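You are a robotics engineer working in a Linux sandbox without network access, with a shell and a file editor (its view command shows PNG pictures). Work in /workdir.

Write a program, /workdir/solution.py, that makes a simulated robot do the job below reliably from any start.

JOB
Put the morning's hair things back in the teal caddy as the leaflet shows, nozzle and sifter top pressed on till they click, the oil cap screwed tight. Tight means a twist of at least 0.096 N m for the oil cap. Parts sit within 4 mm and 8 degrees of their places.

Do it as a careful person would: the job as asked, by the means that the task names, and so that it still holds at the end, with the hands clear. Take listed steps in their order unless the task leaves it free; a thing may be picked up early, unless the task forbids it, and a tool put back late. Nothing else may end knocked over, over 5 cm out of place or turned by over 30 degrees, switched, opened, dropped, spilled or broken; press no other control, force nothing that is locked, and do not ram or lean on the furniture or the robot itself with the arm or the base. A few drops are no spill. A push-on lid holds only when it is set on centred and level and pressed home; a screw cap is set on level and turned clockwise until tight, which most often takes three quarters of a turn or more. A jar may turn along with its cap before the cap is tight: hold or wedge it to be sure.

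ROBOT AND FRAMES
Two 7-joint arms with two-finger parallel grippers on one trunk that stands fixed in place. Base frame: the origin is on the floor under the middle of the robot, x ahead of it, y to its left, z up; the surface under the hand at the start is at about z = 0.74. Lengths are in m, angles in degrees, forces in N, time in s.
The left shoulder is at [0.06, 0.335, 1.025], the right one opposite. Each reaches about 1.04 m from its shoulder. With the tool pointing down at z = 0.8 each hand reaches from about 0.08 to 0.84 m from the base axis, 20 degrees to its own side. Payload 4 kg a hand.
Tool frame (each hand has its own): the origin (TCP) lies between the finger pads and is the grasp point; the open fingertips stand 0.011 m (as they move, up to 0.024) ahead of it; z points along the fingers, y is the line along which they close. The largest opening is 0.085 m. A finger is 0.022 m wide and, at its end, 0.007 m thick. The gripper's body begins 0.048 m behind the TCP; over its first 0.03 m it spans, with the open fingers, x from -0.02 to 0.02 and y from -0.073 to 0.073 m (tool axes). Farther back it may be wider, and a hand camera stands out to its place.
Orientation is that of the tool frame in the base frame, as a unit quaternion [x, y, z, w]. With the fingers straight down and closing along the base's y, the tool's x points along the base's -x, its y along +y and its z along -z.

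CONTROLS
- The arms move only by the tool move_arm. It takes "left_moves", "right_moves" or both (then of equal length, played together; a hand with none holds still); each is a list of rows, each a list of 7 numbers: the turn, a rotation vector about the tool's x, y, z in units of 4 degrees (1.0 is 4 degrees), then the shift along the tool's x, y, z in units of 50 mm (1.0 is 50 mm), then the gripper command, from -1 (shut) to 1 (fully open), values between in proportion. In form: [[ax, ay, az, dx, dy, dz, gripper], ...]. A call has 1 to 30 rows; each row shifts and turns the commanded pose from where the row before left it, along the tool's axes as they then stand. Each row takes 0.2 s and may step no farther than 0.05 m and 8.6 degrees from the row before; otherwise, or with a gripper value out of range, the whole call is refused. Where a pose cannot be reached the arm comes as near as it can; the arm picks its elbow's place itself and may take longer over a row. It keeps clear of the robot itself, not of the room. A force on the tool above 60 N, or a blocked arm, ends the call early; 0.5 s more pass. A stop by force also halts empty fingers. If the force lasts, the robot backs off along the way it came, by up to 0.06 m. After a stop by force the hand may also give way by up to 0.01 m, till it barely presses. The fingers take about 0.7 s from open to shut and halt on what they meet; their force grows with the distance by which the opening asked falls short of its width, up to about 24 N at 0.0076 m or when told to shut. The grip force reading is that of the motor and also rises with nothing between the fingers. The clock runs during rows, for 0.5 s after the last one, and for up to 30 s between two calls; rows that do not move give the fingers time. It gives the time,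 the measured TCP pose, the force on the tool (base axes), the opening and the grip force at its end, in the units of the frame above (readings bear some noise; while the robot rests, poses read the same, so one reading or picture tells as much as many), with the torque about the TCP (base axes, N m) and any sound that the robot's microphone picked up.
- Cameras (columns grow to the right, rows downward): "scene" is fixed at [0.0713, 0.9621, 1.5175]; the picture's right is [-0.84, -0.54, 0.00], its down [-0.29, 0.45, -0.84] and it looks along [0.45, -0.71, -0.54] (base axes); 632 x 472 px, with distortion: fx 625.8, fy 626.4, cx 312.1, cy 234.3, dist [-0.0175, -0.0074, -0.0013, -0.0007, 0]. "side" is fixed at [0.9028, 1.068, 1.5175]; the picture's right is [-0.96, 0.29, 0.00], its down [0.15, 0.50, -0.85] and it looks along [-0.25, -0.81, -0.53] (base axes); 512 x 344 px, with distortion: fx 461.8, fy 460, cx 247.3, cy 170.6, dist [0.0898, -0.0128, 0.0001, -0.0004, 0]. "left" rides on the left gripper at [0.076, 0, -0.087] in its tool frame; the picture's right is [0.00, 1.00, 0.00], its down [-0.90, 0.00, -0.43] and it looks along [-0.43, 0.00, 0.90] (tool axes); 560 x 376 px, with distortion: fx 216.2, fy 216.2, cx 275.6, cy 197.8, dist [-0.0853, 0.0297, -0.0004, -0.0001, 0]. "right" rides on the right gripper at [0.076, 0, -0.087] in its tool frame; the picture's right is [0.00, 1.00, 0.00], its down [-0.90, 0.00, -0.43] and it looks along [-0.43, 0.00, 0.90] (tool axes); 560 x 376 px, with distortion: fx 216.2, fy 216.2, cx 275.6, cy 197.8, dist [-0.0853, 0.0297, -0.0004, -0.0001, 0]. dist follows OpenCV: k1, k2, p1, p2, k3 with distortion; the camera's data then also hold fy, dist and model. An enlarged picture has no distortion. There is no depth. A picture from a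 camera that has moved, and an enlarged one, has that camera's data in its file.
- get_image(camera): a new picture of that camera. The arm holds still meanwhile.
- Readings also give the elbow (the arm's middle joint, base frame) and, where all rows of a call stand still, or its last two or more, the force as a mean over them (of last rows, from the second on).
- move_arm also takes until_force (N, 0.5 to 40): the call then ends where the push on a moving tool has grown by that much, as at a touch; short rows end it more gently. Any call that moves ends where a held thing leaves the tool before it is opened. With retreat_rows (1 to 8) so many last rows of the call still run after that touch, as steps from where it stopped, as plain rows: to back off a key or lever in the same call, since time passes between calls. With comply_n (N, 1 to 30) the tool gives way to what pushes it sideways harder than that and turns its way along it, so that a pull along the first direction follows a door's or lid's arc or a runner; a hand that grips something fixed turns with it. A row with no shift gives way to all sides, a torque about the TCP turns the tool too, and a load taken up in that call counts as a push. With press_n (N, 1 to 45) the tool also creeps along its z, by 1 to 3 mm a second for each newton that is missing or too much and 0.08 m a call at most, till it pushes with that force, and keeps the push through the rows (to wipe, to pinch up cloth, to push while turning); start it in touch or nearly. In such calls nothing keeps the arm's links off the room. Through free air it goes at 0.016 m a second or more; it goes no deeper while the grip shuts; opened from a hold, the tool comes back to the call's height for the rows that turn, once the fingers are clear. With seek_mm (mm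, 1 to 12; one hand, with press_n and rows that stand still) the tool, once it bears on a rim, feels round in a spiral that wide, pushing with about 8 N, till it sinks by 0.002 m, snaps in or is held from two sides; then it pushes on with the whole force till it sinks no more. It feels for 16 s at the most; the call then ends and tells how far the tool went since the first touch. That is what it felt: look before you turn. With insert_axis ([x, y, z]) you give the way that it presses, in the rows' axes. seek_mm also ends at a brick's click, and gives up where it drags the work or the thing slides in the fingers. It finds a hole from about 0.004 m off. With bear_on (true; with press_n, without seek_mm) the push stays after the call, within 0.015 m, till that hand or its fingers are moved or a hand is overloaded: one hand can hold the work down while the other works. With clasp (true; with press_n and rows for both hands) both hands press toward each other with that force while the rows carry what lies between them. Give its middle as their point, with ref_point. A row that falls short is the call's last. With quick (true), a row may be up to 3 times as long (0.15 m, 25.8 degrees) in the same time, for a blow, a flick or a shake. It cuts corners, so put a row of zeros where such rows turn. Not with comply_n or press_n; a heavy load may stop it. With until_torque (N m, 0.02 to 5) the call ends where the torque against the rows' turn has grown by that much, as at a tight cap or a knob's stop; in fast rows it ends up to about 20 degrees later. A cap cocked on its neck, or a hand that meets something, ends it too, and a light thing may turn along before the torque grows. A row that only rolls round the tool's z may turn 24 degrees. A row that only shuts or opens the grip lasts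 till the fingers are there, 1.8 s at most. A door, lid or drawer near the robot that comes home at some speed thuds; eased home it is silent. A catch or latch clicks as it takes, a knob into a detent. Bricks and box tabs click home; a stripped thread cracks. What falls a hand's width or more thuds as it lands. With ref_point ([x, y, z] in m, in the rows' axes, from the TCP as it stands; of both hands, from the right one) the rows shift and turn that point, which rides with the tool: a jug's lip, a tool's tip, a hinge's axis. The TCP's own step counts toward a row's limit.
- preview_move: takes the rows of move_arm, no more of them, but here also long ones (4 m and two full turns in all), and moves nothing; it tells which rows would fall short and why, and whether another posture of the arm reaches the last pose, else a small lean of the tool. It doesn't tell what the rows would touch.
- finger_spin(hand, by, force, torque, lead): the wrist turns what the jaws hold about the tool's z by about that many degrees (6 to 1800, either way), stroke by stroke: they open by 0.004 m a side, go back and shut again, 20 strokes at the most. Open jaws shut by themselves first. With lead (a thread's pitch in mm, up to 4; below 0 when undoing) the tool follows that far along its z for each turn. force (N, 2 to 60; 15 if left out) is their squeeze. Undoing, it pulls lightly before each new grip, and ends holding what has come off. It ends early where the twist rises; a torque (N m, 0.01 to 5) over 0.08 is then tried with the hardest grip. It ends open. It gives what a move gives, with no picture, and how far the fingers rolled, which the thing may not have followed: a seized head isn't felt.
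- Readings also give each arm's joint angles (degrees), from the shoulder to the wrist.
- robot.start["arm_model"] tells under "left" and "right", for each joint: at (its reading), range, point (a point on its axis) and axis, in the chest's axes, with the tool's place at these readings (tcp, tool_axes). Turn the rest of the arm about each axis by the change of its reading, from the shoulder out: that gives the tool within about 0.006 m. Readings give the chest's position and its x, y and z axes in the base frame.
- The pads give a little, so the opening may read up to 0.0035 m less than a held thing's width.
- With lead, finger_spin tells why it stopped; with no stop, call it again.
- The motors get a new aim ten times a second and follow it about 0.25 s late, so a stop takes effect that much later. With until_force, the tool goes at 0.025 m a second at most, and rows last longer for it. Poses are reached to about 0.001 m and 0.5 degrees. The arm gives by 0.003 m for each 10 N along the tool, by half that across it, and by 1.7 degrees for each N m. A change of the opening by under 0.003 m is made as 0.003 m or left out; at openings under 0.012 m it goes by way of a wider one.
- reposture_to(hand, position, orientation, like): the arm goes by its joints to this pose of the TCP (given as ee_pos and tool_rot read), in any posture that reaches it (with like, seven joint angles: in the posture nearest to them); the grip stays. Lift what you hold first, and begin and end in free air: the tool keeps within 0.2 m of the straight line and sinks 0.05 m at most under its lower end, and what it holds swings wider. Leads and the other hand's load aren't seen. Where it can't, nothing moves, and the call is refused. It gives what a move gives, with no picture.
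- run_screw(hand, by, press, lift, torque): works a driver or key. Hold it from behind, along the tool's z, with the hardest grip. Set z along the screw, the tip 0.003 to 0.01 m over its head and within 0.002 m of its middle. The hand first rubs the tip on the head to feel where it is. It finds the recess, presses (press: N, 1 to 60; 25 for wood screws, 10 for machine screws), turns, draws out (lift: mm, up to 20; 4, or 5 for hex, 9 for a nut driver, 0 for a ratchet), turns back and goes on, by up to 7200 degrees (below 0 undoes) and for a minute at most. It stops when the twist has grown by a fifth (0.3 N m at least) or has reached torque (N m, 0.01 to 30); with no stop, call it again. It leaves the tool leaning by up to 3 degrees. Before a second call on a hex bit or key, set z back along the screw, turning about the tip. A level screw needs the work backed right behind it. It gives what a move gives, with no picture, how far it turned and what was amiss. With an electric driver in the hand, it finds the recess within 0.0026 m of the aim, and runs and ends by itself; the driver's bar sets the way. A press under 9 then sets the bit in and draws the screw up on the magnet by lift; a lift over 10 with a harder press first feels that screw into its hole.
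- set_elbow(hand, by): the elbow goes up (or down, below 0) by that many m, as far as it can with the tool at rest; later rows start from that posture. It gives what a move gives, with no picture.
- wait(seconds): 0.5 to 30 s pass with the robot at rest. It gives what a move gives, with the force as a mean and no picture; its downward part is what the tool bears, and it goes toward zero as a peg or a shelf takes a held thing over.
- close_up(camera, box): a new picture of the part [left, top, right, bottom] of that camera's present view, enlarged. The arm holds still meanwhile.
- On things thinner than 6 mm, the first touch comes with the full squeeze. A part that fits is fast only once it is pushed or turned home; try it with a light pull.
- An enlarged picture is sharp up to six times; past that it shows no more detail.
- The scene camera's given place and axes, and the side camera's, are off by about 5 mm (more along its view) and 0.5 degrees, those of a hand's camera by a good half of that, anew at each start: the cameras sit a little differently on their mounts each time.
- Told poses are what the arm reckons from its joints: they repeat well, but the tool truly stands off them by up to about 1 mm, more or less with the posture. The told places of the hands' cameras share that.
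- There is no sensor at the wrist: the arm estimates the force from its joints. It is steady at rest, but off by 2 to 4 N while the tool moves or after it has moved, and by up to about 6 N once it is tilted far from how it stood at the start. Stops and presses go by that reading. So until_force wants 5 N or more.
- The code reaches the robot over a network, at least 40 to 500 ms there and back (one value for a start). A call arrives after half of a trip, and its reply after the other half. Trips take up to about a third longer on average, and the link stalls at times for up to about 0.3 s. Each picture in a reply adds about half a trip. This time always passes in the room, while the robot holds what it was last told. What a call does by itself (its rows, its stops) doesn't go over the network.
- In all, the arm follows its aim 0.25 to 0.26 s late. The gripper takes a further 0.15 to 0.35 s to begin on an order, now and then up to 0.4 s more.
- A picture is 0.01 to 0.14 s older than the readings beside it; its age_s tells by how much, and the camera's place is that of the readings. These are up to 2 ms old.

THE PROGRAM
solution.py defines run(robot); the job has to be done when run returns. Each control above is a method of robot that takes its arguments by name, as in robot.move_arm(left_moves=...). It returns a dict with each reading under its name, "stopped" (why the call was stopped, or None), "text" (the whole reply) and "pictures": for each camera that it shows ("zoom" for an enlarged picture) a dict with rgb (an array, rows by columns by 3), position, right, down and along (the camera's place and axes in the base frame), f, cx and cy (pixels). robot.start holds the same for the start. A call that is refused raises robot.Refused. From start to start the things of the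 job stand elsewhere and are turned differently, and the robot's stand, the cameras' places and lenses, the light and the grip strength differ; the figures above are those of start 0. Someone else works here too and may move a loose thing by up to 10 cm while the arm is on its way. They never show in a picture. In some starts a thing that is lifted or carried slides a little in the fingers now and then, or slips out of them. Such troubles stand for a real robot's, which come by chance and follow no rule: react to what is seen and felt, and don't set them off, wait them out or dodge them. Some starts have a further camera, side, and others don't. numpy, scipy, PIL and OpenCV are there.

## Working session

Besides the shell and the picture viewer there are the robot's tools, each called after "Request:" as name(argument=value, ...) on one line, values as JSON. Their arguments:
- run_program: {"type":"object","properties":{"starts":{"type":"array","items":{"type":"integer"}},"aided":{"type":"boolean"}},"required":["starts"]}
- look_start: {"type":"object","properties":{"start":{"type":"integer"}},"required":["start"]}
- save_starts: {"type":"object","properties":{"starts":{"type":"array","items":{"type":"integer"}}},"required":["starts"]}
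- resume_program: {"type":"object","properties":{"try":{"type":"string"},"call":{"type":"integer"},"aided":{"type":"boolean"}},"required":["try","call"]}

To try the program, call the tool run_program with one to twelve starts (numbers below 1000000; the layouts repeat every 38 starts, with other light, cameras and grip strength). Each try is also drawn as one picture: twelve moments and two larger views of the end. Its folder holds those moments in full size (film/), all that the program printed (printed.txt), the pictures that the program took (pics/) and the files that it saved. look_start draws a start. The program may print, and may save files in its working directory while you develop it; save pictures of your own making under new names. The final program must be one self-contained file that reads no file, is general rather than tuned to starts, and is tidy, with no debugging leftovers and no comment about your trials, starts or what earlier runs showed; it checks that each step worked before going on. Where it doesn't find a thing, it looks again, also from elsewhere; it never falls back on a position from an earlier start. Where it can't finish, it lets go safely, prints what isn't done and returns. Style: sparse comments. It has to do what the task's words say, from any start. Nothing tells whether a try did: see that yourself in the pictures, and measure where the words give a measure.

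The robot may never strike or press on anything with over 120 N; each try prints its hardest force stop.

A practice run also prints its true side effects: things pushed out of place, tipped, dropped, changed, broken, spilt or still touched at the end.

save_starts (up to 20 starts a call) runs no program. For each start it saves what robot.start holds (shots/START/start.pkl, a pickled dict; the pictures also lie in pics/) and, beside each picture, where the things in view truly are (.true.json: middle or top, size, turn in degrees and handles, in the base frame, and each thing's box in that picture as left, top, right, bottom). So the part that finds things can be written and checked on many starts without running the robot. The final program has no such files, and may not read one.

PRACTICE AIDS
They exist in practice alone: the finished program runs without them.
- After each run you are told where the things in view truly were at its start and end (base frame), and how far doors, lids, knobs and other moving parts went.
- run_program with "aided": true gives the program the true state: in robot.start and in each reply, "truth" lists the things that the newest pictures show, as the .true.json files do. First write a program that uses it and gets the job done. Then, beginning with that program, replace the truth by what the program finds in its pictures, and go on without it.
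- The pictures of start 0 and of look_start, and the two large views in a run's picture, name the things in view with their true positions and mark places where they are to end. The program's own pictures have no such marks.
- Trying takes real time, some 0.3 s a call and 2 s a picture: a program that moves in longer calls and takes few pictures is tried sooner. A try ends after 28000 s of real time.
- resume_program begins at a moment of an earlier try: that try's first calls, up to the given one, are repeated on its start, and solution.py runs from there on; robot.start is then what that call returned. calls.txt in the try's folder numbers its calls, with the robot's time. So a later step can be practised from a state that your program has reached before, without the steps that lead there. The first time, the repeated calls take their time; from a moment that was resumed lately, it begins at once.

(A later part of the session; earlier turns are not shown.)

Request:
run_program(starts=[31], aided=true)

```text
start 31: the program ran to its end; ended at 432 s after 258 calls; force stops 0; side effects: none; picture: runs/012_start31/film.png
truly, at the start (base frame, m): hair care caddy middle [0.437, 0.137, 0.774], turned 89.0 degrees; coconut oil bottle middle [0.61, 0.206, 0.794], turned -78.0 degrees; powder shaker middle [0.604, -0.028, 0.798], turned 153.0 degrees; hair band jar middle [0.667, 0.068, 0.769], turned 64.0 degrees; small hairbrush middle [0.587, -0.184, 0.752], turned -80.0 degrees; wide-tooth comb middle [0.528, 0.43, 0.759], turned -100.0 degrees; dripper nozzle middle [0.547, 0.109, 0.754], turned -153.0 degrees; oil cap middle [0.555, 0.281, 0.762], turned -165.0 degrees; sifter top middle [0.462, -0.082, 0.75], turned 62.0 degrees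; wooden rest middle [0.523, 0.408, 0.748], turned -100.0 degrees
truly, at the end (base frame, m): hair care caddy middle [0.437, 0.137, 0.774], turned 89.0 degrees; coconut oil bottle middle [0.466, 0.054, 0.808], turned -92.0 degrees; powder shaker middle [0.604, -0.028, 0.798], turned 153.0 degrees; hair band jar middle [0.667, 0.068, 0.769], turned 64.0 degrees; small hairbrush middle [0.587, -0.184, 0.752], turned -80.0 degrees; wide-tooth comb middle [0.528, 0.43, 0.759], turned -100.0 degrees; dripper nozzle middle [0.466, 0.054, 0.869], turned -170.0 degrees; oil cap middle [0.466, 0.054, 0.867], turned 178.0 degrees; sifter top middle [0.462, -0.082, 0.75], turned 62.0 degrees; wooden rest middle [0.523, 0.408, 0.748], turned -100.0 degrees; medium heated roller middle [0.538, 0.56, 0.771], turned 90.0 degrees
he commanded pose is now the measured one -0.08 -0.01 [ 0.4 -0.5  0.6]
stroke 944 None 0.04 0.0 [1.5 0.6 1.4]
stroke 1017 stopped in row 12 (left hand): the torque grew by the amount asked; the commanded pose is now the measured one 0.0 0.0 [0.  0.1 0.4]
stroke 1053 stopped in row 8 (left hand): the torque grew by the amount asked; the commanded pose is now the measured one -0.06 -0.01 [0.5 0.2 0.9]
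stroke 1059 stopped in row 4 (left hand): the torque grew by the amount asked; the commanded pose is now the measured one -0.07 -0.06 [0.2 1.2 0.6]
stroke 1065 stopped in row 4 (left hand): the torque grew by the amount asked; the commanded pose is now the measured one -0.11 -0.06 [ 0.5 -0.5  0.3]
stroke 1244 None 0.05 -0.05 [-0.3 -0.6  0.8]
stroke 1248 stopped in row 3 (left hand): the torque grew by the amount asked; the commanded pose is now the measured one -0.03 0.0 [0.2 0.3 1.2]
stroke 1428 None 0.05 -0.06 [0.1 0.2 0.2]
Trying again: the oil cap did not get tight.
Trying again: the oil cap does not sit in its place.
Trying again: neither hand can get at the oil cap.
Trying again: neither hand can get at the oil cap.
Traceback (most recent call last):
  File "/workdir/dev/dbg.py", line 130, in run
    try: M.run(Proxy(robot))
         ~~~~~^^^^^^^^^^^^^^
  File "/workdir/dev/main.py", line 1488, in run
    Job(robot).do()
    ~~~~~~~~~~~~~^^
  File "/workdir/dev/dbg.py", line 87, in g
    try: r = f(self, *a, **k)
             ~^^^^^^^^^^^^^^^
  File "/workdir/dev/main.py", line 1482, in do
    self.put(thing)
    ~~~~~~~~^^^^^^^
  File "/workdir/dev/dbg.py", line 87, in g
    try: r = f(self, *a, **k)
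             ~^^^^^^^^^^^^^^^
  File "/workdir/dev/main.py", line 1465, in put
    self.advance(thing)
    ~~~~~~~~~~~~^^^^^^^
  File "/workdir/dev/dbg.py", line 87, in g
    try: r = f(self, *a, **k)
             ~^^^^^^^^^^^^^^^
  File "/workdir/dev/main.py", line 1447, in advance
    self.pick(thing)
    ~~~~~~~~~^^^^^^^
  File "/workdir/dev/dbg.py", line 87, in g
    try: r = f(self, *a, **k)
             ~^^^^^^^^^^^^^^^
  File "/workdir/dev/main.py", line 1313, in pick
    arm, grips, grip = self.inspect(thing)
                       ~~~~~~~~~~~~^^^^^^^
  File "/workdir/dev/dbg.py", line 87, in g
    try: r = f(self, *a, **k)
             ~^^^^^^^^^^^^^^^
  File "/workdir/dev/main.py", line 1253, in inspect
    raise Trouble(f'neither hand can get at the {thing.name}')
main.Trouble: neither hand can get at the oil cap

sim 432 s, real 699 s, calls 258
```

```bash
cd /workdir/runs/012_start31 && ls && cut -c1-260 log.txt | sed -n 1,230p
```

```text
calls.txt
film
film.png
log.txt
ov
pics
printed.txt
snap
solution.py
   0.0 c0    do 
   0.0 c0      calibrate 
   0.0 c0        search caddy (View,View,View,View) 
   0.0 c0        = search (View,View,View,View) cpu 0.4 [caddy at [434.2 136.7 773.5] err [-2.8 -0.3 -0.5] yaw_err 0.7 tilt 0.0/0 age 0]
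   0.0 c0        look_from [434.2 136.7 772.5] 330 function (right) 
   0.0 c0          drive left [ 310.  340. 1070.] 
   3.3 c1            > move_arm left_moves=10 -> [ 309.9  340.3 1069.5] o=85.3 F=[0.6 0.6 0.9] Tz=0.03 q=[-27  -8 -20 109  -3  79 125]  left joints allow a turn about the tool's z of: [50.0, -360.0]
   3.3 c1          drive right [439.5 -41.2 970.9] 85 
   5.3 c2            > move_arm right_moves=6 -> [439.5 -41.3 970.8] o=85.3 F=[ 0.3  0.  -1.4] Tz=-0.07 q=[ 18  30 -30  86  16  69 109]  right joints allow a turn about the tool's z of: [350.0, -110.0]
   5.3 c2        = look_from right cpu 0.3
   5.3 c3        > get_image camera=right   
   5.3 c4        > close_up camera=right box=[248, 0, 550, 203]   
   5.3 c4        look_from [434.2 136.7 772.5] 330 function (right) 
   5.3 c4          drive right [584.8  43.3 970.9] 85 
   8.7 c5            > move_arm right_moves=11 -> [584.7  43.1 970.1] o=85.3 F=[-1.  -0.1 -1.7] Tz=-0.11 q=[32 52 -9 39  7 90 42]  right joints allow a turn about the tool's z of: [230.0, -140.0]
   8.7 c5        = look_from right cpu 0.3
   8.7 c6        > get_image camera=right   
   8.7 c7        > close_up camera=right box=[0, 0, 324, 217]   
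   8.7 c7        look_from [434.2 136.7 772.5] 330 function (right) 
   8.7 c7          drive right [458.2 -42.  943.2] 85 
  12.9 c8            > move_arm right_moves=15 -> [457.9 -41.5 943.2] o=85.3 F=[1.2 1.2 0. ] Tz=0.05 q=[ 27  42   4  69 -20  88 -40]  right joints allow a turn about the tool's z of: [150.0, -270.0]
  12.9 c8        = look_from right cpu 0.3
  12.9 c9        > get_image camera=right   
  12.9 c10       > close_up camera=right box=[34, 52, 284, 219]   
  12.9 c10       look_from [434.2 136.7 772.5] 330 function (right) 
  12.9 c10         drive right [ 402.4  192.6 1015. ] 85 
  15.8 c11           > move_arm right_moves=9 -> [ 403.8  192.9 1015.2] o=85.3 F=[ 0.5 -0.5 -1.4] Tz=-0.16 q=[  62   48   18   40  -13   94 -111]  right joints allow a turn about the tool's z of: [70.0, -300.0]
  15.8 c11       = look_from right cpu 0.3
  15.8 c12       > get_image camera=right   
  15.8 c13       > close_up camera=right box=[125, 0, 440, 211]   
  15.8 c13       look_from [434.2 136.7 772.5] 330 function (left) 
  15.8 c13         drive right [ 310.  -339.9 1070. ] 
  20.4 c14           > move_arm right_moves=17 -> [ 309.3 -340.1 1069. ] o=85.3 F=[ 0.6 -0.3 -1.2] Tz=-0.09 q=[  38  -11   33  110    6   79 -121]  right joints allow a turn about the tool's z of: [60.0, -360.0]
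  20.4 c14         drive left [622.1 250.4 924.2] 85 
  23.4 c15           > move_arm left_moves=12 -> [622.  249.4 925. ] o=85.3 F=[ 0.5 -0.1 -0.4] Tz=-0.05 q=[-16  47 -22  67  -9  73 102]  left joints allow a turn about the tool's z of: [110.0, -310.0]
  23.4 c15       = look_from left cpu 0.5
  23.4 c16       > get_image camera=left   
  23.4 c17       > close_up camera=left box=[233, 6, 560, 225]   
  23.4 c17       look_from [434.2 136.7 772.5] 330 function (left) 
  23.4 c17         drive left [415.5  28.3 975.1] 85 
  27.0 c18           > move_arm left_moves=11 -> [415.3  28.4 974.9] o=85.3 F=[0.8 0.8 1.3] Tz=0.08 q=[ 47  37 -10  74  23  89  40]  left joints allow a turn about the tool's z of: [150.0, -280.0]
  27.0 c18       = look_from left cpu 0.4
  27.0 c19       > get_image camera=left   
  27.0 c20       > close_up camera=left box=[128, 43, 393, 220]   
  27.0 c20       look_from [434.2 136.7 772.5] 330 function (left) 
  27.0 c20         drive left [336.5 288.7 943.8] 85 
  32.9 c21           > move_arm left_moves=23 -> [337.  288.8 943.5] o=85.3 F=[-0.1 -0.2 -0.3] Tz=0.07 q=[  7  16  23 116 -25  70 -30]  left joints allow a turn about the tool's z of: [220.0, -200.0]
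  32.9 c21       = look_from left cpu 0.5
  32.9 c22       > get_image camera=left   
  32.9 c23       > close_up camera=left box=[221, 14, 541, 228]   
  32.9 c23       look_from [434.2 136.7 772.5] 330 function (left) 
  32.9 c23         drive left [310.   33.  964.8] 85 
  36.9 c24           > move_arm left_moves=10 -> [310.3  33.5 964.5] o=85.3 F=[0.3 0.5 0.5] Tz=0.09 q=[  76   20   11  103   22   66 -116]  left joints allow a turn about the tool's z of: [340.0, -90.0]
  36.9 c24       = look_from left cpu 0.4
  36.9 c25       > get_image camera=left   
  36.9 c26       > close_up camera=left box=[134, 17, 420, 209]   
  36.9 c26       drive left [ 310.   340.1 1070. ] 
  40.5 c27         > move_arm left_moves=14 -> [ 309.9  340.3 1069.4] o=85.3 F=[0.4 0.2 0.6] Tz=0.06 q=[  43  -12   37  110    7   79 -127]  left joints allow a turn about the tool's z of: [360.0, -50.0]
  40.5 c28       > close_up camera=scene box=[247, 201, 430, 338]   
  40.5 c29       > close_up camera=side box=[207, 159, 353, 256]   
  40.5 c29       fit caddy moved [-1.7 -0.5  5. ] [ 0.4  0.  -0.3] match [0.87] ov/001_caddy.jpg
  40.5 c29       fit caddy moved [5.9 0.1 6.6] [ 0.1 -0.4 -0.3] match [0.92] ov/002_caddy.jpg
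  40.5 c29       fit caddy moved [  6.8 -10.4   3.1] [-0.2 -0.1 -0.4] match [0.74] ov/003_caddy.jpg
  40.5 c29       fit caddy moved [  1.7 -11.6   5.3] [-0.5 -0.1 -0.3] match [0.88] ov/004_caddy.jpg
  40.5 c29       fit caddy moved [ 1.1 -1.3  4.6] [ 0.   0.2 -0.5] match [0.87] ov/005_caddy.jpg
  40.5 c29       fit caddy moved [-0.2 -1.7  1.7] [ 0.1  0.3 -0.5] match [0.82] ov/006_caddy.jpg
  40.5 c29       fit caddy moved [ 2.8 -7.2  2.9] [-0.1 -0.3 -0.5] match [0.82] ov/007_caddy.jpg
  40.5 c29       fit caddy moved [ 0.2 -6.8  4.5] [-0.1 -0.2 -0.5] match [0.87] ov/008_caddy.jpg
  40.5 c29       fit caddy moved [3.9 7.  1.3] [ 0.1  0.  -0.8] match [0.87] ov/009_caddy.jpg
  40.5 c29       fit caddy moved [ -5.4 -11.3   2.7] [-0.2  0.1 -0.2] match [0.8] ov/010_caddy.jpg
  40.5 c29       fit caddy moved [1.7 0.2 0.6] [-0.1  0.2 -0.3] match [0.32] ov/011_caddy.jpg
  40.5 c29       fit caddy moved [-0.8 -2.   1.7] [-0.  -0.  -0.2] match [0.4] ov/012_caddy.jpg
  40.5 c29       fit caddy moved [ 1.5 -5.5 -1.6] [ 0.1 -0.1  0.7] match [0.33] ov/013_caddy.jpg
  40.5 c29       fit caddy moved [-3.8  0.9 -1. ] [ 0.  -0.  -0.8] match [0.33] ov/014_caddy.jpg
  40.5 c29       fit caddy moved [-1.  -0.4  1.1] [-0.1  0.1 -0.5] match [0.36] ov/015_caddy.jpg
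  40.5 c29       fit caddy moved [ 2.8  3.2 -0.4] [-0.   0.1 -0.5] match [0.31] ov/016_caddy.jpg
  40.5 c29       fit caddy moved [-2.   7.   0.6] [ 0.   0.1 -0.5] match [0.37] ov/017_caddy.jpg
  40.5 c29       fit caddy moved [-0.9  9.4  0.9] [-0.   0.2 -0.6] match [0.37] ov/018_caddy.jpg
  40.5 c29       fit caddy moved [-1.1 -5.4 -0.4] [-0.1  0.2 -0.2] match [0.34] ov/019_caddy.jpg
  40.5 c29       fit caddy moved [-3.7 12.   0.2] [ 0.1 -0.  -0.4] match [0.35] ov/020_caddy.jpg
  40.5 c29       mount scene [-0.05, -0.55, -0.16] [-2.3  0.1  0.4]
  40.5 c29       mount right [-0.46, 0.14, -0.0] [ 5.  -2.1  5.7]
  40.5 c29       mount left [-0.53, -0.02, -0.13] [-2.2 -2.4  3.1]
  40.5 c29       mount side [-0.28, 0.06, -0.01] [-0.7  2.5 -3.5]
  40.5 c29     = calibrate None cpu 6.9 [caddy at [437.1 137.1 773.5] err [ 0.1  0.1 -0.5] yaw_err 0.4 tilt 0.0/0 age 0]
  40.5 c29     survey snap/001_survey.pkl
  40.5 c29       sweep [ 620 -230  740] 
  40.5 c29         look_from [ 620 -230  740] 380 
  40.5 c29           drive right [ 436.1 -213.6  972.1] 85 
  46.5 c30             > move_arm right_moves=8 -> [ 436.5 -212.8  971.9] o=85.3 F=[-0.9  0.6 -1. ] Tz=-0.03 q=[  39   17   29  103   -9   63 -107]  right joints allow a turn about the tool's z of: [130.0, -360.0]
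  46.5 c30         = look_from right cpu 0.5
  46.5 c31         > get_image camera=right   
  46.5 c32         > close_up camera=right box=[0, 15, 362, 259]   
  46.5 c32       = sweep (View,View) cpu 0.6
  46.5 c32       sweep [620 280 740] 
  46.5 c32         look_from [620 280 740] 380 
  46.5 c32           drive right [ 310.  -339.9 1070. ] 
  49.6 c33             > move_arm right_moves=8 -> [ 309.2 -340.3 1070.2] o=85.3 F=[-0.2  0.2 -1.2] Tz=-0.11 q=[  39  -11   34  110    6   79 -117]  right joints allow a turn about the tool's z of: [60.0, -360.0]
  49.6 c33           drive left [480.8 163.7 978.4] 85 
  53.3 c34             > move_arm left_moves=14 -> [480.3 163.6 978. ] o=85.3 F=[1.1 0.3 2.7] Tz=0.10 q=[ 58  20  26 103  19  53 -84]  left joints allow a turn about the tool's z of: [280.0, -170.0]
  53.3 c34         = look_from left cpu 0.6
  53.3 c35         > get_image camera=left   
  53.3 c36         > close_up camera=left box=[151, 19, 407, 191]   
  53.3 c36       = sweep (View,View) cpu 0.6
  53.3 c36       search wooden rest (View,View,View,View,View) 
  53.3 c36       = search (View,View,View,View,View) cpu 1.1 [wooden rest at [524.4 410.  743. ] err [ 1.4  2.  -5. ] yaw_err 0.5 tilt 0.0/0 age 0]
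  53.3 c36       search oil bottle (View,View,View,View,View) 
  53.3 c36       = search (View,View,View,View,View) cpu 1.8 [oil bottle at [609.7 205.8 794. ] err [-0.3 -0.2 -0. ] yaw_err 88.5 tilt 0.0/0 age 0]
  53.3 c36       search nozzle (View,View,View,View,View) 
  53.3 c36       = search (View,View,View,View,View) cpu 1.1 [nozzle at [546.4 109.2 754.5] err [-0.6  0.2  0.5] yaw_err 0.0 tilt 0.0/0 age 0]
  53.3 c36       search oil cap (View,View,View,View,View) 
  53.3 c36       = search (View,View,View,View,View) cpu 1.2 [oil cap at [555.4 281.3 762. ] err [0.4 0.3 0. ] yaw_err 0.0 tilt 0.0/0 age 0]
  53.3 c36       search powder shaker (View,View,View,View,View) 
  53.3 c36       = search (View,View,View,View,View) cpu 3.6 [powder shaker at [605.5 -27.  798.5] err [1.5 1.  0.5] yaw_err -153.0 tilt 0.0/0 age 0]
  53.3 c36       search sifter top (View,View,View,View,View) 
  53.3 c36       = search (View,View,View,View,View) cpu 1.5 [sifter top at [462.3 -82.  750. ] err [ 0.3 -0.   0. ] yaw_err 0.0 tilt 0.0/0 age 0]
  53.3 c36       search hair band jar (View,View,View,View,View) 
  53.3 c36       = search (View,View,View,View,View) cpu 1.6 [hair band jar at [666.8  69.3 769. ] err [-0.2  1.3  0. ] yaw_err 0.0 tilt 0.0/0 age 0]
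  53.3 c36       search hairbrush (View,View,View,View,View) 
  53.3 c36       = search (View,View,View,View,View) cpu 2.2 [hairbrush at [ 584.8 -185.3  752.5] err [-2.2 -1.3  0.5] yaw_err -0.8 tilt 90.0/90 age 0]
  53.3 c36       search comb (View,View,View,View,View) 
  53.3 c36       = search (View,View,View,View,View) cpu 1.5 [comb at [532.  441.3 743. ] err [  4.   11.3 -16. ] yaw_err 0.1 tilt 90.0/90 age 0]
  53.3 c36        [caddy at [437.1 137.1 773.5] err [ 0.1  0.1 -0.5] yaw_err 0.4 tilt 0.0/0 age 0]
  53.3 c36        [wooden rest at [524.4 410.  743. ] err [ 1.4  2.  -5. ] yaw_err 0.5 tilt 0.0/0 age 0]
  53.3 c36        [oil bottle at [609.7 205.8 794. ] err [-0.3 -0.2 -0. ] yaw_err 88.5 tilt 0.0/0 age 0]
  53.3 c36        [nozzle at [546.4 109.2 754.5] err [-0.6  0.2  0.5] yaw_err 0.0 tilt 0.0/0 age 0]
  53.3 c36        [oil cap at [555.4 281.3 762. ] err [0.4 0.3 0. ] yaw_err 0.0 tilt 0.0/0 age 0]
  53.3 c36        [powder shaker at [605.5 -27.  798.5] err [1.5 1.  0.5] yaw_err -153.0 tilt 0.0/0 age 0]
  53.3 c36        [sifter top at [462.3 -82.  750. ] err [ 0.3 -0.   0. ] yaw_err 0.0 tilt 0.0/0 age 0]
  53.3 c36        [hair band jar at [666.8  69.3 769. ] err [-0.2  1.3  0. ] yaw_err 0.0 tilt 0.0/0 age 0]
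  53.3 c36        [hairbrush at [ 584.8 -185.3  752.5] err [-2.2 -1.3  0.5] yaw_err -0.8 tilt 90.0/90 age 0]
  53.3 c36        [comb at [532.  441.3 743. ] err [  4.   11.3 -16. ] yaw_err 0.1 tilt 90.0/90 age 0]
  53.3 c36     put oil bottle 
  53.3 c36       advance oil bottle 
  53.3 c36         pick oil bottle 
  53.3 c36           inspect oil bottle 
  53.3 c36             choose_pick oil bottle [609.7 205.8 740. ] snap/002_choose_pick.pkl
  53.3 c36             = choose_pick (-1.18,left,Grips,[ 0.   0.  78.3]) cpu 0.2
  53.3 c36             drive left [621.5 141.9 925.3] 85 
  73.0 c37               > move_arm left_moves=11 -> [621.  141.1 924.8] o=85.3 F=[0.8 1.1 1.2] Tz=-0.06 q=[  31   45   28   64  -20   75 -106]  left joints allow a turn about the tool's z of: [320.0, -80.0]
  73.0 c38             > get_image camera=left   
  73.0 c39             > get_image camera=scene   
  73.0 c39             notice (View,View) snap/003_notice.pkl
  73.0 c40             > close_up camera=left box=[194, 48, 365, 164]   
  73.0 c40             choose_pick oil bottle [609.7 207.3 740. ] snap/004_choose_pick.pkl
  73.0 c40             = choose_pick (-1.33,left,Grips,[ 0.   0.  78.3]) cpu 0.1
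  73.0 c40             drive left [609.7 207.3 895.3] 70 
  75.1 c41               > move_arm left_moves=2 -> [609.8 207.7 895.4] o=70.5 F=[ 0.7 -0.5  1.3] Tz=-0.04 q=[  27   43   27   75  -20   67 -100]  left joints allow a turn about the tool's z of: [320.0, -90.0]
  75.1 c42             > close_up camera=left box=[195, 134, 361, 245]   
  75.1 c42             measure oil bottle (View,View) snap/005_measure.pkl
  75.1 c42               fit oil bottle moved [-0.3 -0.3 -2.6] [-0.  -0.4  0.2] match [0.75, 0.62] ov/025_oil_bottle.jpg
  75.1 c42               read_label oil bottle (View,View) snap/006_read_label.pkl
  75.1 c42               = read_label None cpu 0.0 [oil bottle at [609.5 206.9 791.4] err [-0.5  0.9 -2.6] yaw_err 0.2 tilt 0.4/0 age 0]
  75.1 c42             = measure None cpu 0.2 [oil bottle at [609.5 206.9 791.4] err [-0.5  0.9 -2.6] yaw_err 0.2 tilt 0.4/0 age 0]
  75.1 c42           = inspect (left,Grips,[ 0.  -0.  78.3]) cpu 1.5 [oil bottle at [609.5 206.9 791.4] err [-0.5  0.9 -2.6] yaw_err 0.2 tilt 0.4/0 age 0]
  75.1 c42           close_on left oil bottle Grips [ 0.  -0.  78.3] 
  76.8 c43             > move_arm left_moves=1 -> [608.1 206.6 884.1] o=56.4 F=[ 0.9 -0.2  1.4] Tz=0.04 q=[  27   43   28   76  -20   64 -100]  left joints allow a turn about the tool's z of: [320.0, -100.0]
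  77.6 c44             > move_arm left_moves=1 -> [608.3 206.7 880.5] o=56.4 F=[ 1.7 -1.   1.9] Tz=0.00 q=[  27   44   27   77  -20   64 -100]  left joints allow a turn about the tool's z of: [320.0, -100.0]
  80.8 c45             > move_arm left_moves=7 until_force=8 -> [608.6 206.7 814.7] o=56.4 F=[0.8 1.  0.8] Tz=0.07 q=[ 27  49  26  80 -23  56 -98]  left joints allow a turn about the tool's z of: [330.0, -100.0]
  82.6 c46             > move_arm left_moves=1 -> [608.7 206.6 815. ] o=40.0 F=[1.  1.2 1.3] Tz=0.06 q=[ 27  49  26  80 -23  56 -98]  left joints allow a turn about the tool's z of: [330.0, -100.0]
  82.6 c46           = close_on None cpu 0.0 [oil bottle at [609.5 206.9 791.4] err [ 0.5  0.9 -2.6] yaw_err 0.2 tilt 0.4/0 age 0]
  82.6 c46           take left oil bottle 
  82.6 c46           = take None cpu 0.0 [oil bottle at [608.8 206.8 791.4] err [-0.2  0.8 -2.6] yaw_err 0.2 tilt 0.4/0 age 0] [oil bottle at [608.8 206.8 791.4] err [-0.2  0.8 -2.6] yaw_err 0.2 tilt 0.4/0 age 0]
  83.8 c47           > move_arm left_moves=3 -> [608.7 207.  840.3] o=40.0 F=[ 0.5 -0.2 -0.1] Tz=-0.03 q=[ 27  47  26  79 -22  59 -99]  left joints allow a turn about the tool's z of: [330.0, -100.0]
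  83.8 c47         = pick None cpu 1.5 [oil bottle at [608.8 207.2 816.7] err [-0.2  1.2 -2.3] yaw_err 0.2 tilt 0.4/0 age 0]
  83.8 c47       = advance None cpu 1.5 [oil bottle at [608.8 207.2 816.7] err [-0.2  1.2 -2.3] yaw_err 0.2 tilt 0.4/0 age 0]
  83.8 c47       advance oil bottle 
  83.8 c47         choose_seat left oil bottle snap/007_choose_seat.pkl
  83.8 c47         = choose_seat 0 cpu 0.0
  83.8 c47         insert left 0 
  83.8 c47           drive left [466.2  54.6 877.6] None 
  86.7 c48             > move_arm left_moves=11 -> [466.9  55.  879.3] o=40.0 F=[ 0.7  0.5 -0.4] Tz=-0.03 q=[  50   36   25   92  -18   56 -108]  left joints allow a turn about the tool's z of: [350.0, -100.0]
  86.7 c48           = drive None cpu 0.0 [oil bottle at [466.8  55.  855.7] err [-0.2  1.  -2.3] yaw_err -0.6 tilt 0.4/1 age 0]
  86.7 c49           > close_up camera=left box=[141, 128, 414, 311]   
  86.7 c49           measure_seat oil bottle View snap/008_measure_seat.pkl
  86.7 c49             fit caddy moved [ 0.4  0.  -0. ] [-0.  -0.  -0.2] match [0.89] ov/026_caddy.jpg
  86.7 c49           = measure_seat None cpu 0.1 [caddy at [437.  137.4 773.5] err [ 0.   0.4 -0.5] yaw_err 0.2 tilt 0.0/0 age 0]
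  86.7 c49           measure_held left (View) 1 snap/009_measure_held.pkl
  86.7 c49             fit oil bottle moved [-0.9 -0.4 -0.7] [0.  0.2 0.3] match [0.76] ov/027_oil_bottle.jpg
  86.7 c49           = measure_held True cpu 0.1 [oil bottle at [466.3  54.1 855.1] err [-0.7  0.1 -2.9] yaw_err -0.3 tilt 0.7/1 age 0]
  87.7 c50           > move_arm left_moves=1 -> [465.3  55.5 866.2] o=40.0 F=[0.4 1.  0.3] Tz=0.06 q=[  50   36   25   93  -18   54 -108]  left joints allow a turn about the tool's z of: [350.0, -100.0]
  87.7 c51           > close_up camera=left box=[146, 133, 411, 311]   
  87.7 c51           measure_seat oil bottle View snap/010_measure_seat.pkl
  87.7 c51             fit caddy moved [-0.2  0.1  0.2] [-0.  -0.  -0.1] match [0.86] ov/028_caddy.jpg
  87.7 c51           = measure_seat None cpu 0.1 [caddy at [436.9 137.2 773.7] err [-0.1  0.2 -0.3] yaw_err 0.1 tilt 0.0/0 age 0]
  87.7 c51           measure_held left (View) 0.30 snap/011_measure_held.pkl
  87.7 c51             fit oil bottle moved [-0.  -0.   0.1] [-0.1  0.   0.1] match [0.73] ov/029_oil_bottle.jpg
  87.7 c51           = measure_held True cpu 0.1 [oil bottle at [464.2  54.8 842.2] err [-0.8 -0.2 -2.8] yaw_err 0.3 tilt 0.2/1 age 0]
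  88.9 c52           > move_arm left_moves=1 -> [465.5  55.5 863.1] o=40.0 F=[0.3 1.2 1.1] Tz=0.10 q=[  50   37   25   94  -18   54 -107]  left joints allow a turn about the tool's z of: [350.0, -100.0]
  89.7 c53           > move_arm left_moves=1 -> [465.5  55.3 862.8] o=40.0 F=[0.3 1.2 1.2] Tz=0.09 q=[  50   37   25   94  -18   54 -107]  left joints allow a turn about the tool's z of: [350.0, -100.0]
  91.7 c54           > move_arm left_moves=6 until_force=7 -> [465.9  55.6 829.2] o=40.0 F=[ 3.2 -0.4  1.9] Tz=0.18 q=[  49   40   24   96  -19   48 -106]  left joints allow a turn about the tool's z of: [350.0, -100.0]
  91.7 c54           release left 
  92.8 c55             > move_arm left_moves=1 -> [464.7  55.7 828.2] o=55.9 F=[1.  0.8 1.5] Tz=0.14 q=[  49   40   24   96  -19   48 -106]  left joints allow a turn about the tool's z of: [350.0, -100.0]
  94.2 c56             > move_arm left_moves=4 -> [464.3  54.8 905.7] o=55.9 F=[0.9 0.3 1.1] Tz=0.03 q=[  51   33   26   91  -16   59 -109]  left joints allow a turn about the tool's z of: [350.0, -100.0]
  94.2 c56           check_seated left oil bottle snap/012_check_seated.pkl
  94.2 c57             > close_up camera=left box=[182, 127, 375, 257]   
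  94.2 c57             fit oil bottle moved [ 1.1 -0.1  0.5] [0.1 0.9 0. ] match [0.74] ov/030_oil_bottle.jpg
  94.2 c57           = check_seated None cpu 0.1 [oil bottle at [465.6  54.8 806.2] err [-0.4 -0.2 -1.8] yaw_err 0.1 tilt 0.0/0 age 0]
  94.2 c57       = advance None cpu 0.9 [oil bottle at [465.6  54.8 806.2] err [-0.4 -0.2 -1.8] yaw_err 0.1 tilt 0.0/0 age 0]
  94.2 c57     = put None cpu 2.4 [oil bottle at [465.6  54.8 806.2] err [-0.4 -0.2 -1.8] yaw_err 0.1 tilt 0.0/0 age 0]
  94.2 c57     put nozzle 
  94.2 c57       advance nozzle 
  94.2 c57         pick nozzle 
  94.2 c57           inspect nozzle 
  94.2 c57             choose_pick nozzle [546.4 109.2 740. ] snap/013_choose_pick.pkl
  94.2 c57             = choose_pick (-0.22,left,Grips,[ 0.  0. 36.]) cpu 0.6
  94.2 c57             drive left [488.7 150.7 848. ] 85 
  98.1 c58               > move_arm left_moves=12 -> [488.  150.8 847.9] o=85.3 F=[0.1 1.  1.2] Tz=0.12 q=[ 27  34   7  99  -5  47 -33]  left joints allow a turn about the tool's z of: [270.0, -190.0]
  98.1 c59             > get_image camera=left   
  98.1 c60             > get_image camera=scene   
  98.1 c60             notice (View,View) snap/014_notice.pkl
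  98.1 c61             > close_up camera=left box=[285, 93, 414, 180]   
  98.1 c61             choose_pick nozzle [546.4 109.2 740. ] snap/015_choose_pick.pkl
  98.1 c61             = choose_pick (-0.67,left,Grips,[ 0. -0. 36.]) cpu 0.6
  98.1 c61             drive left [546.4 109.2 818. ] 70 
 100.8 c62               > move_arm left_moves=2 -> [546.3 109.6 818. ] o=69.9 F=[-0.2  0.   0.9] Tz=-0.02 q=[ 26  44   3  86  -2  50 -23]  left joints allow a turn about the tool's z of: [240.0, -190.0]
 100.8 c63             > close_up camera=left box=[217, 164, 340, 247]   
 100.8 c63             measure nozzle (View,View) snap/016_measure.pkl
 100.8 c63               fit nozzle moved [ 0.5 -0.4 -0.6] [-0.  0.  0.] match [0.92, 0.96] ov/031_nozzle.jpg
 100.8 c63             = measure None cpu 0.2 [nozzle at [546.9 108.8 753.9] err [-0.1 -0.2 -0.1] yaw_err 0.0 tilt 0.0/0 age 0]
 100.8 c63           = inspect (left,Grips,[ 0. -0. 36.]) cpu 2.1 [nozzle at [546.9 108.8 753.9] err [-0.1 -0.2 -0.1] yaw_err 0.0 tilt 0.0/0 age 0]
 100.8 c63           close_on left nozzle Grips [ 0. -0. 36.] 
 103.1 c64             > move_arm left_moves=1 -> [546.5 109.5 809.4] o=29.1 F=[0.7 0.9 1.6] Tz=-0.01 q=[ 26  45   3  86  -2  50 -22]  left joints allow a turn about the tool's z of: [240.0, -190.0]
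 103.9 c65             > move_arm left_moves=1 -> [547.1 108.5 804.9] o=28.9 F=[-0.1  0.9  1. ] Tz=-0.03 q=[ 26  45   3  86  -2  49 -23]  left joints allow a turn about the tool's z of: [240.0, -190.0]
 105.7 c66             > move_arm left_moves=3 until_force=8 -> [546.8 108.8 775.3] o=28.9 F=[0.5 0.6 0.8] Tz=-0.01 q=[ 26  48   2  87  -3  45 -22]  left joints allow a turn about the tool's z of: [240.0, -190.0]
 107.0 c67             > move_arm left_moves=1 -> [546.7 108.8 775.4] o=12.5 F=[0.4 0.6 0.8] Tz=0.00 q=[ 26  48   2  87  -3  45 -22]  left joints allow a turn about the tool's z of: [240.0, -190.0]
 107.0 c67           = close_on None cpu 0.0 [nozzle at [546.9 108.8 753.9] err [-0.1 -0.2 -1.1] yaw_err 0.0 tilt 0.0/0 age 0]
 107.0 c67           take left nozzle 
 107.0 c67           = take None cpu 0.0 [nozzle at [546.9 108.8 753.9] err [-0.1 -0.2 -1.1] yaw_err 0.0 tilt 0.0/0 age 0] [nozzle at [546.9 108.8 753.9] err [-0.1 -0.2 -1.1] yaw_err 0.0 tilt 0.0/0 age 0]
 108.2 c68           > move_arm left_moves=3 -> [547.3 108.8 801.1] o=12.5 F=[-0.2  0.8  1.3] Tz=-0.04 q=[ 26  45   2  86  -2  48 -22]  left joints allow a turn about the tool's z of: [240.0, -190.0]
```

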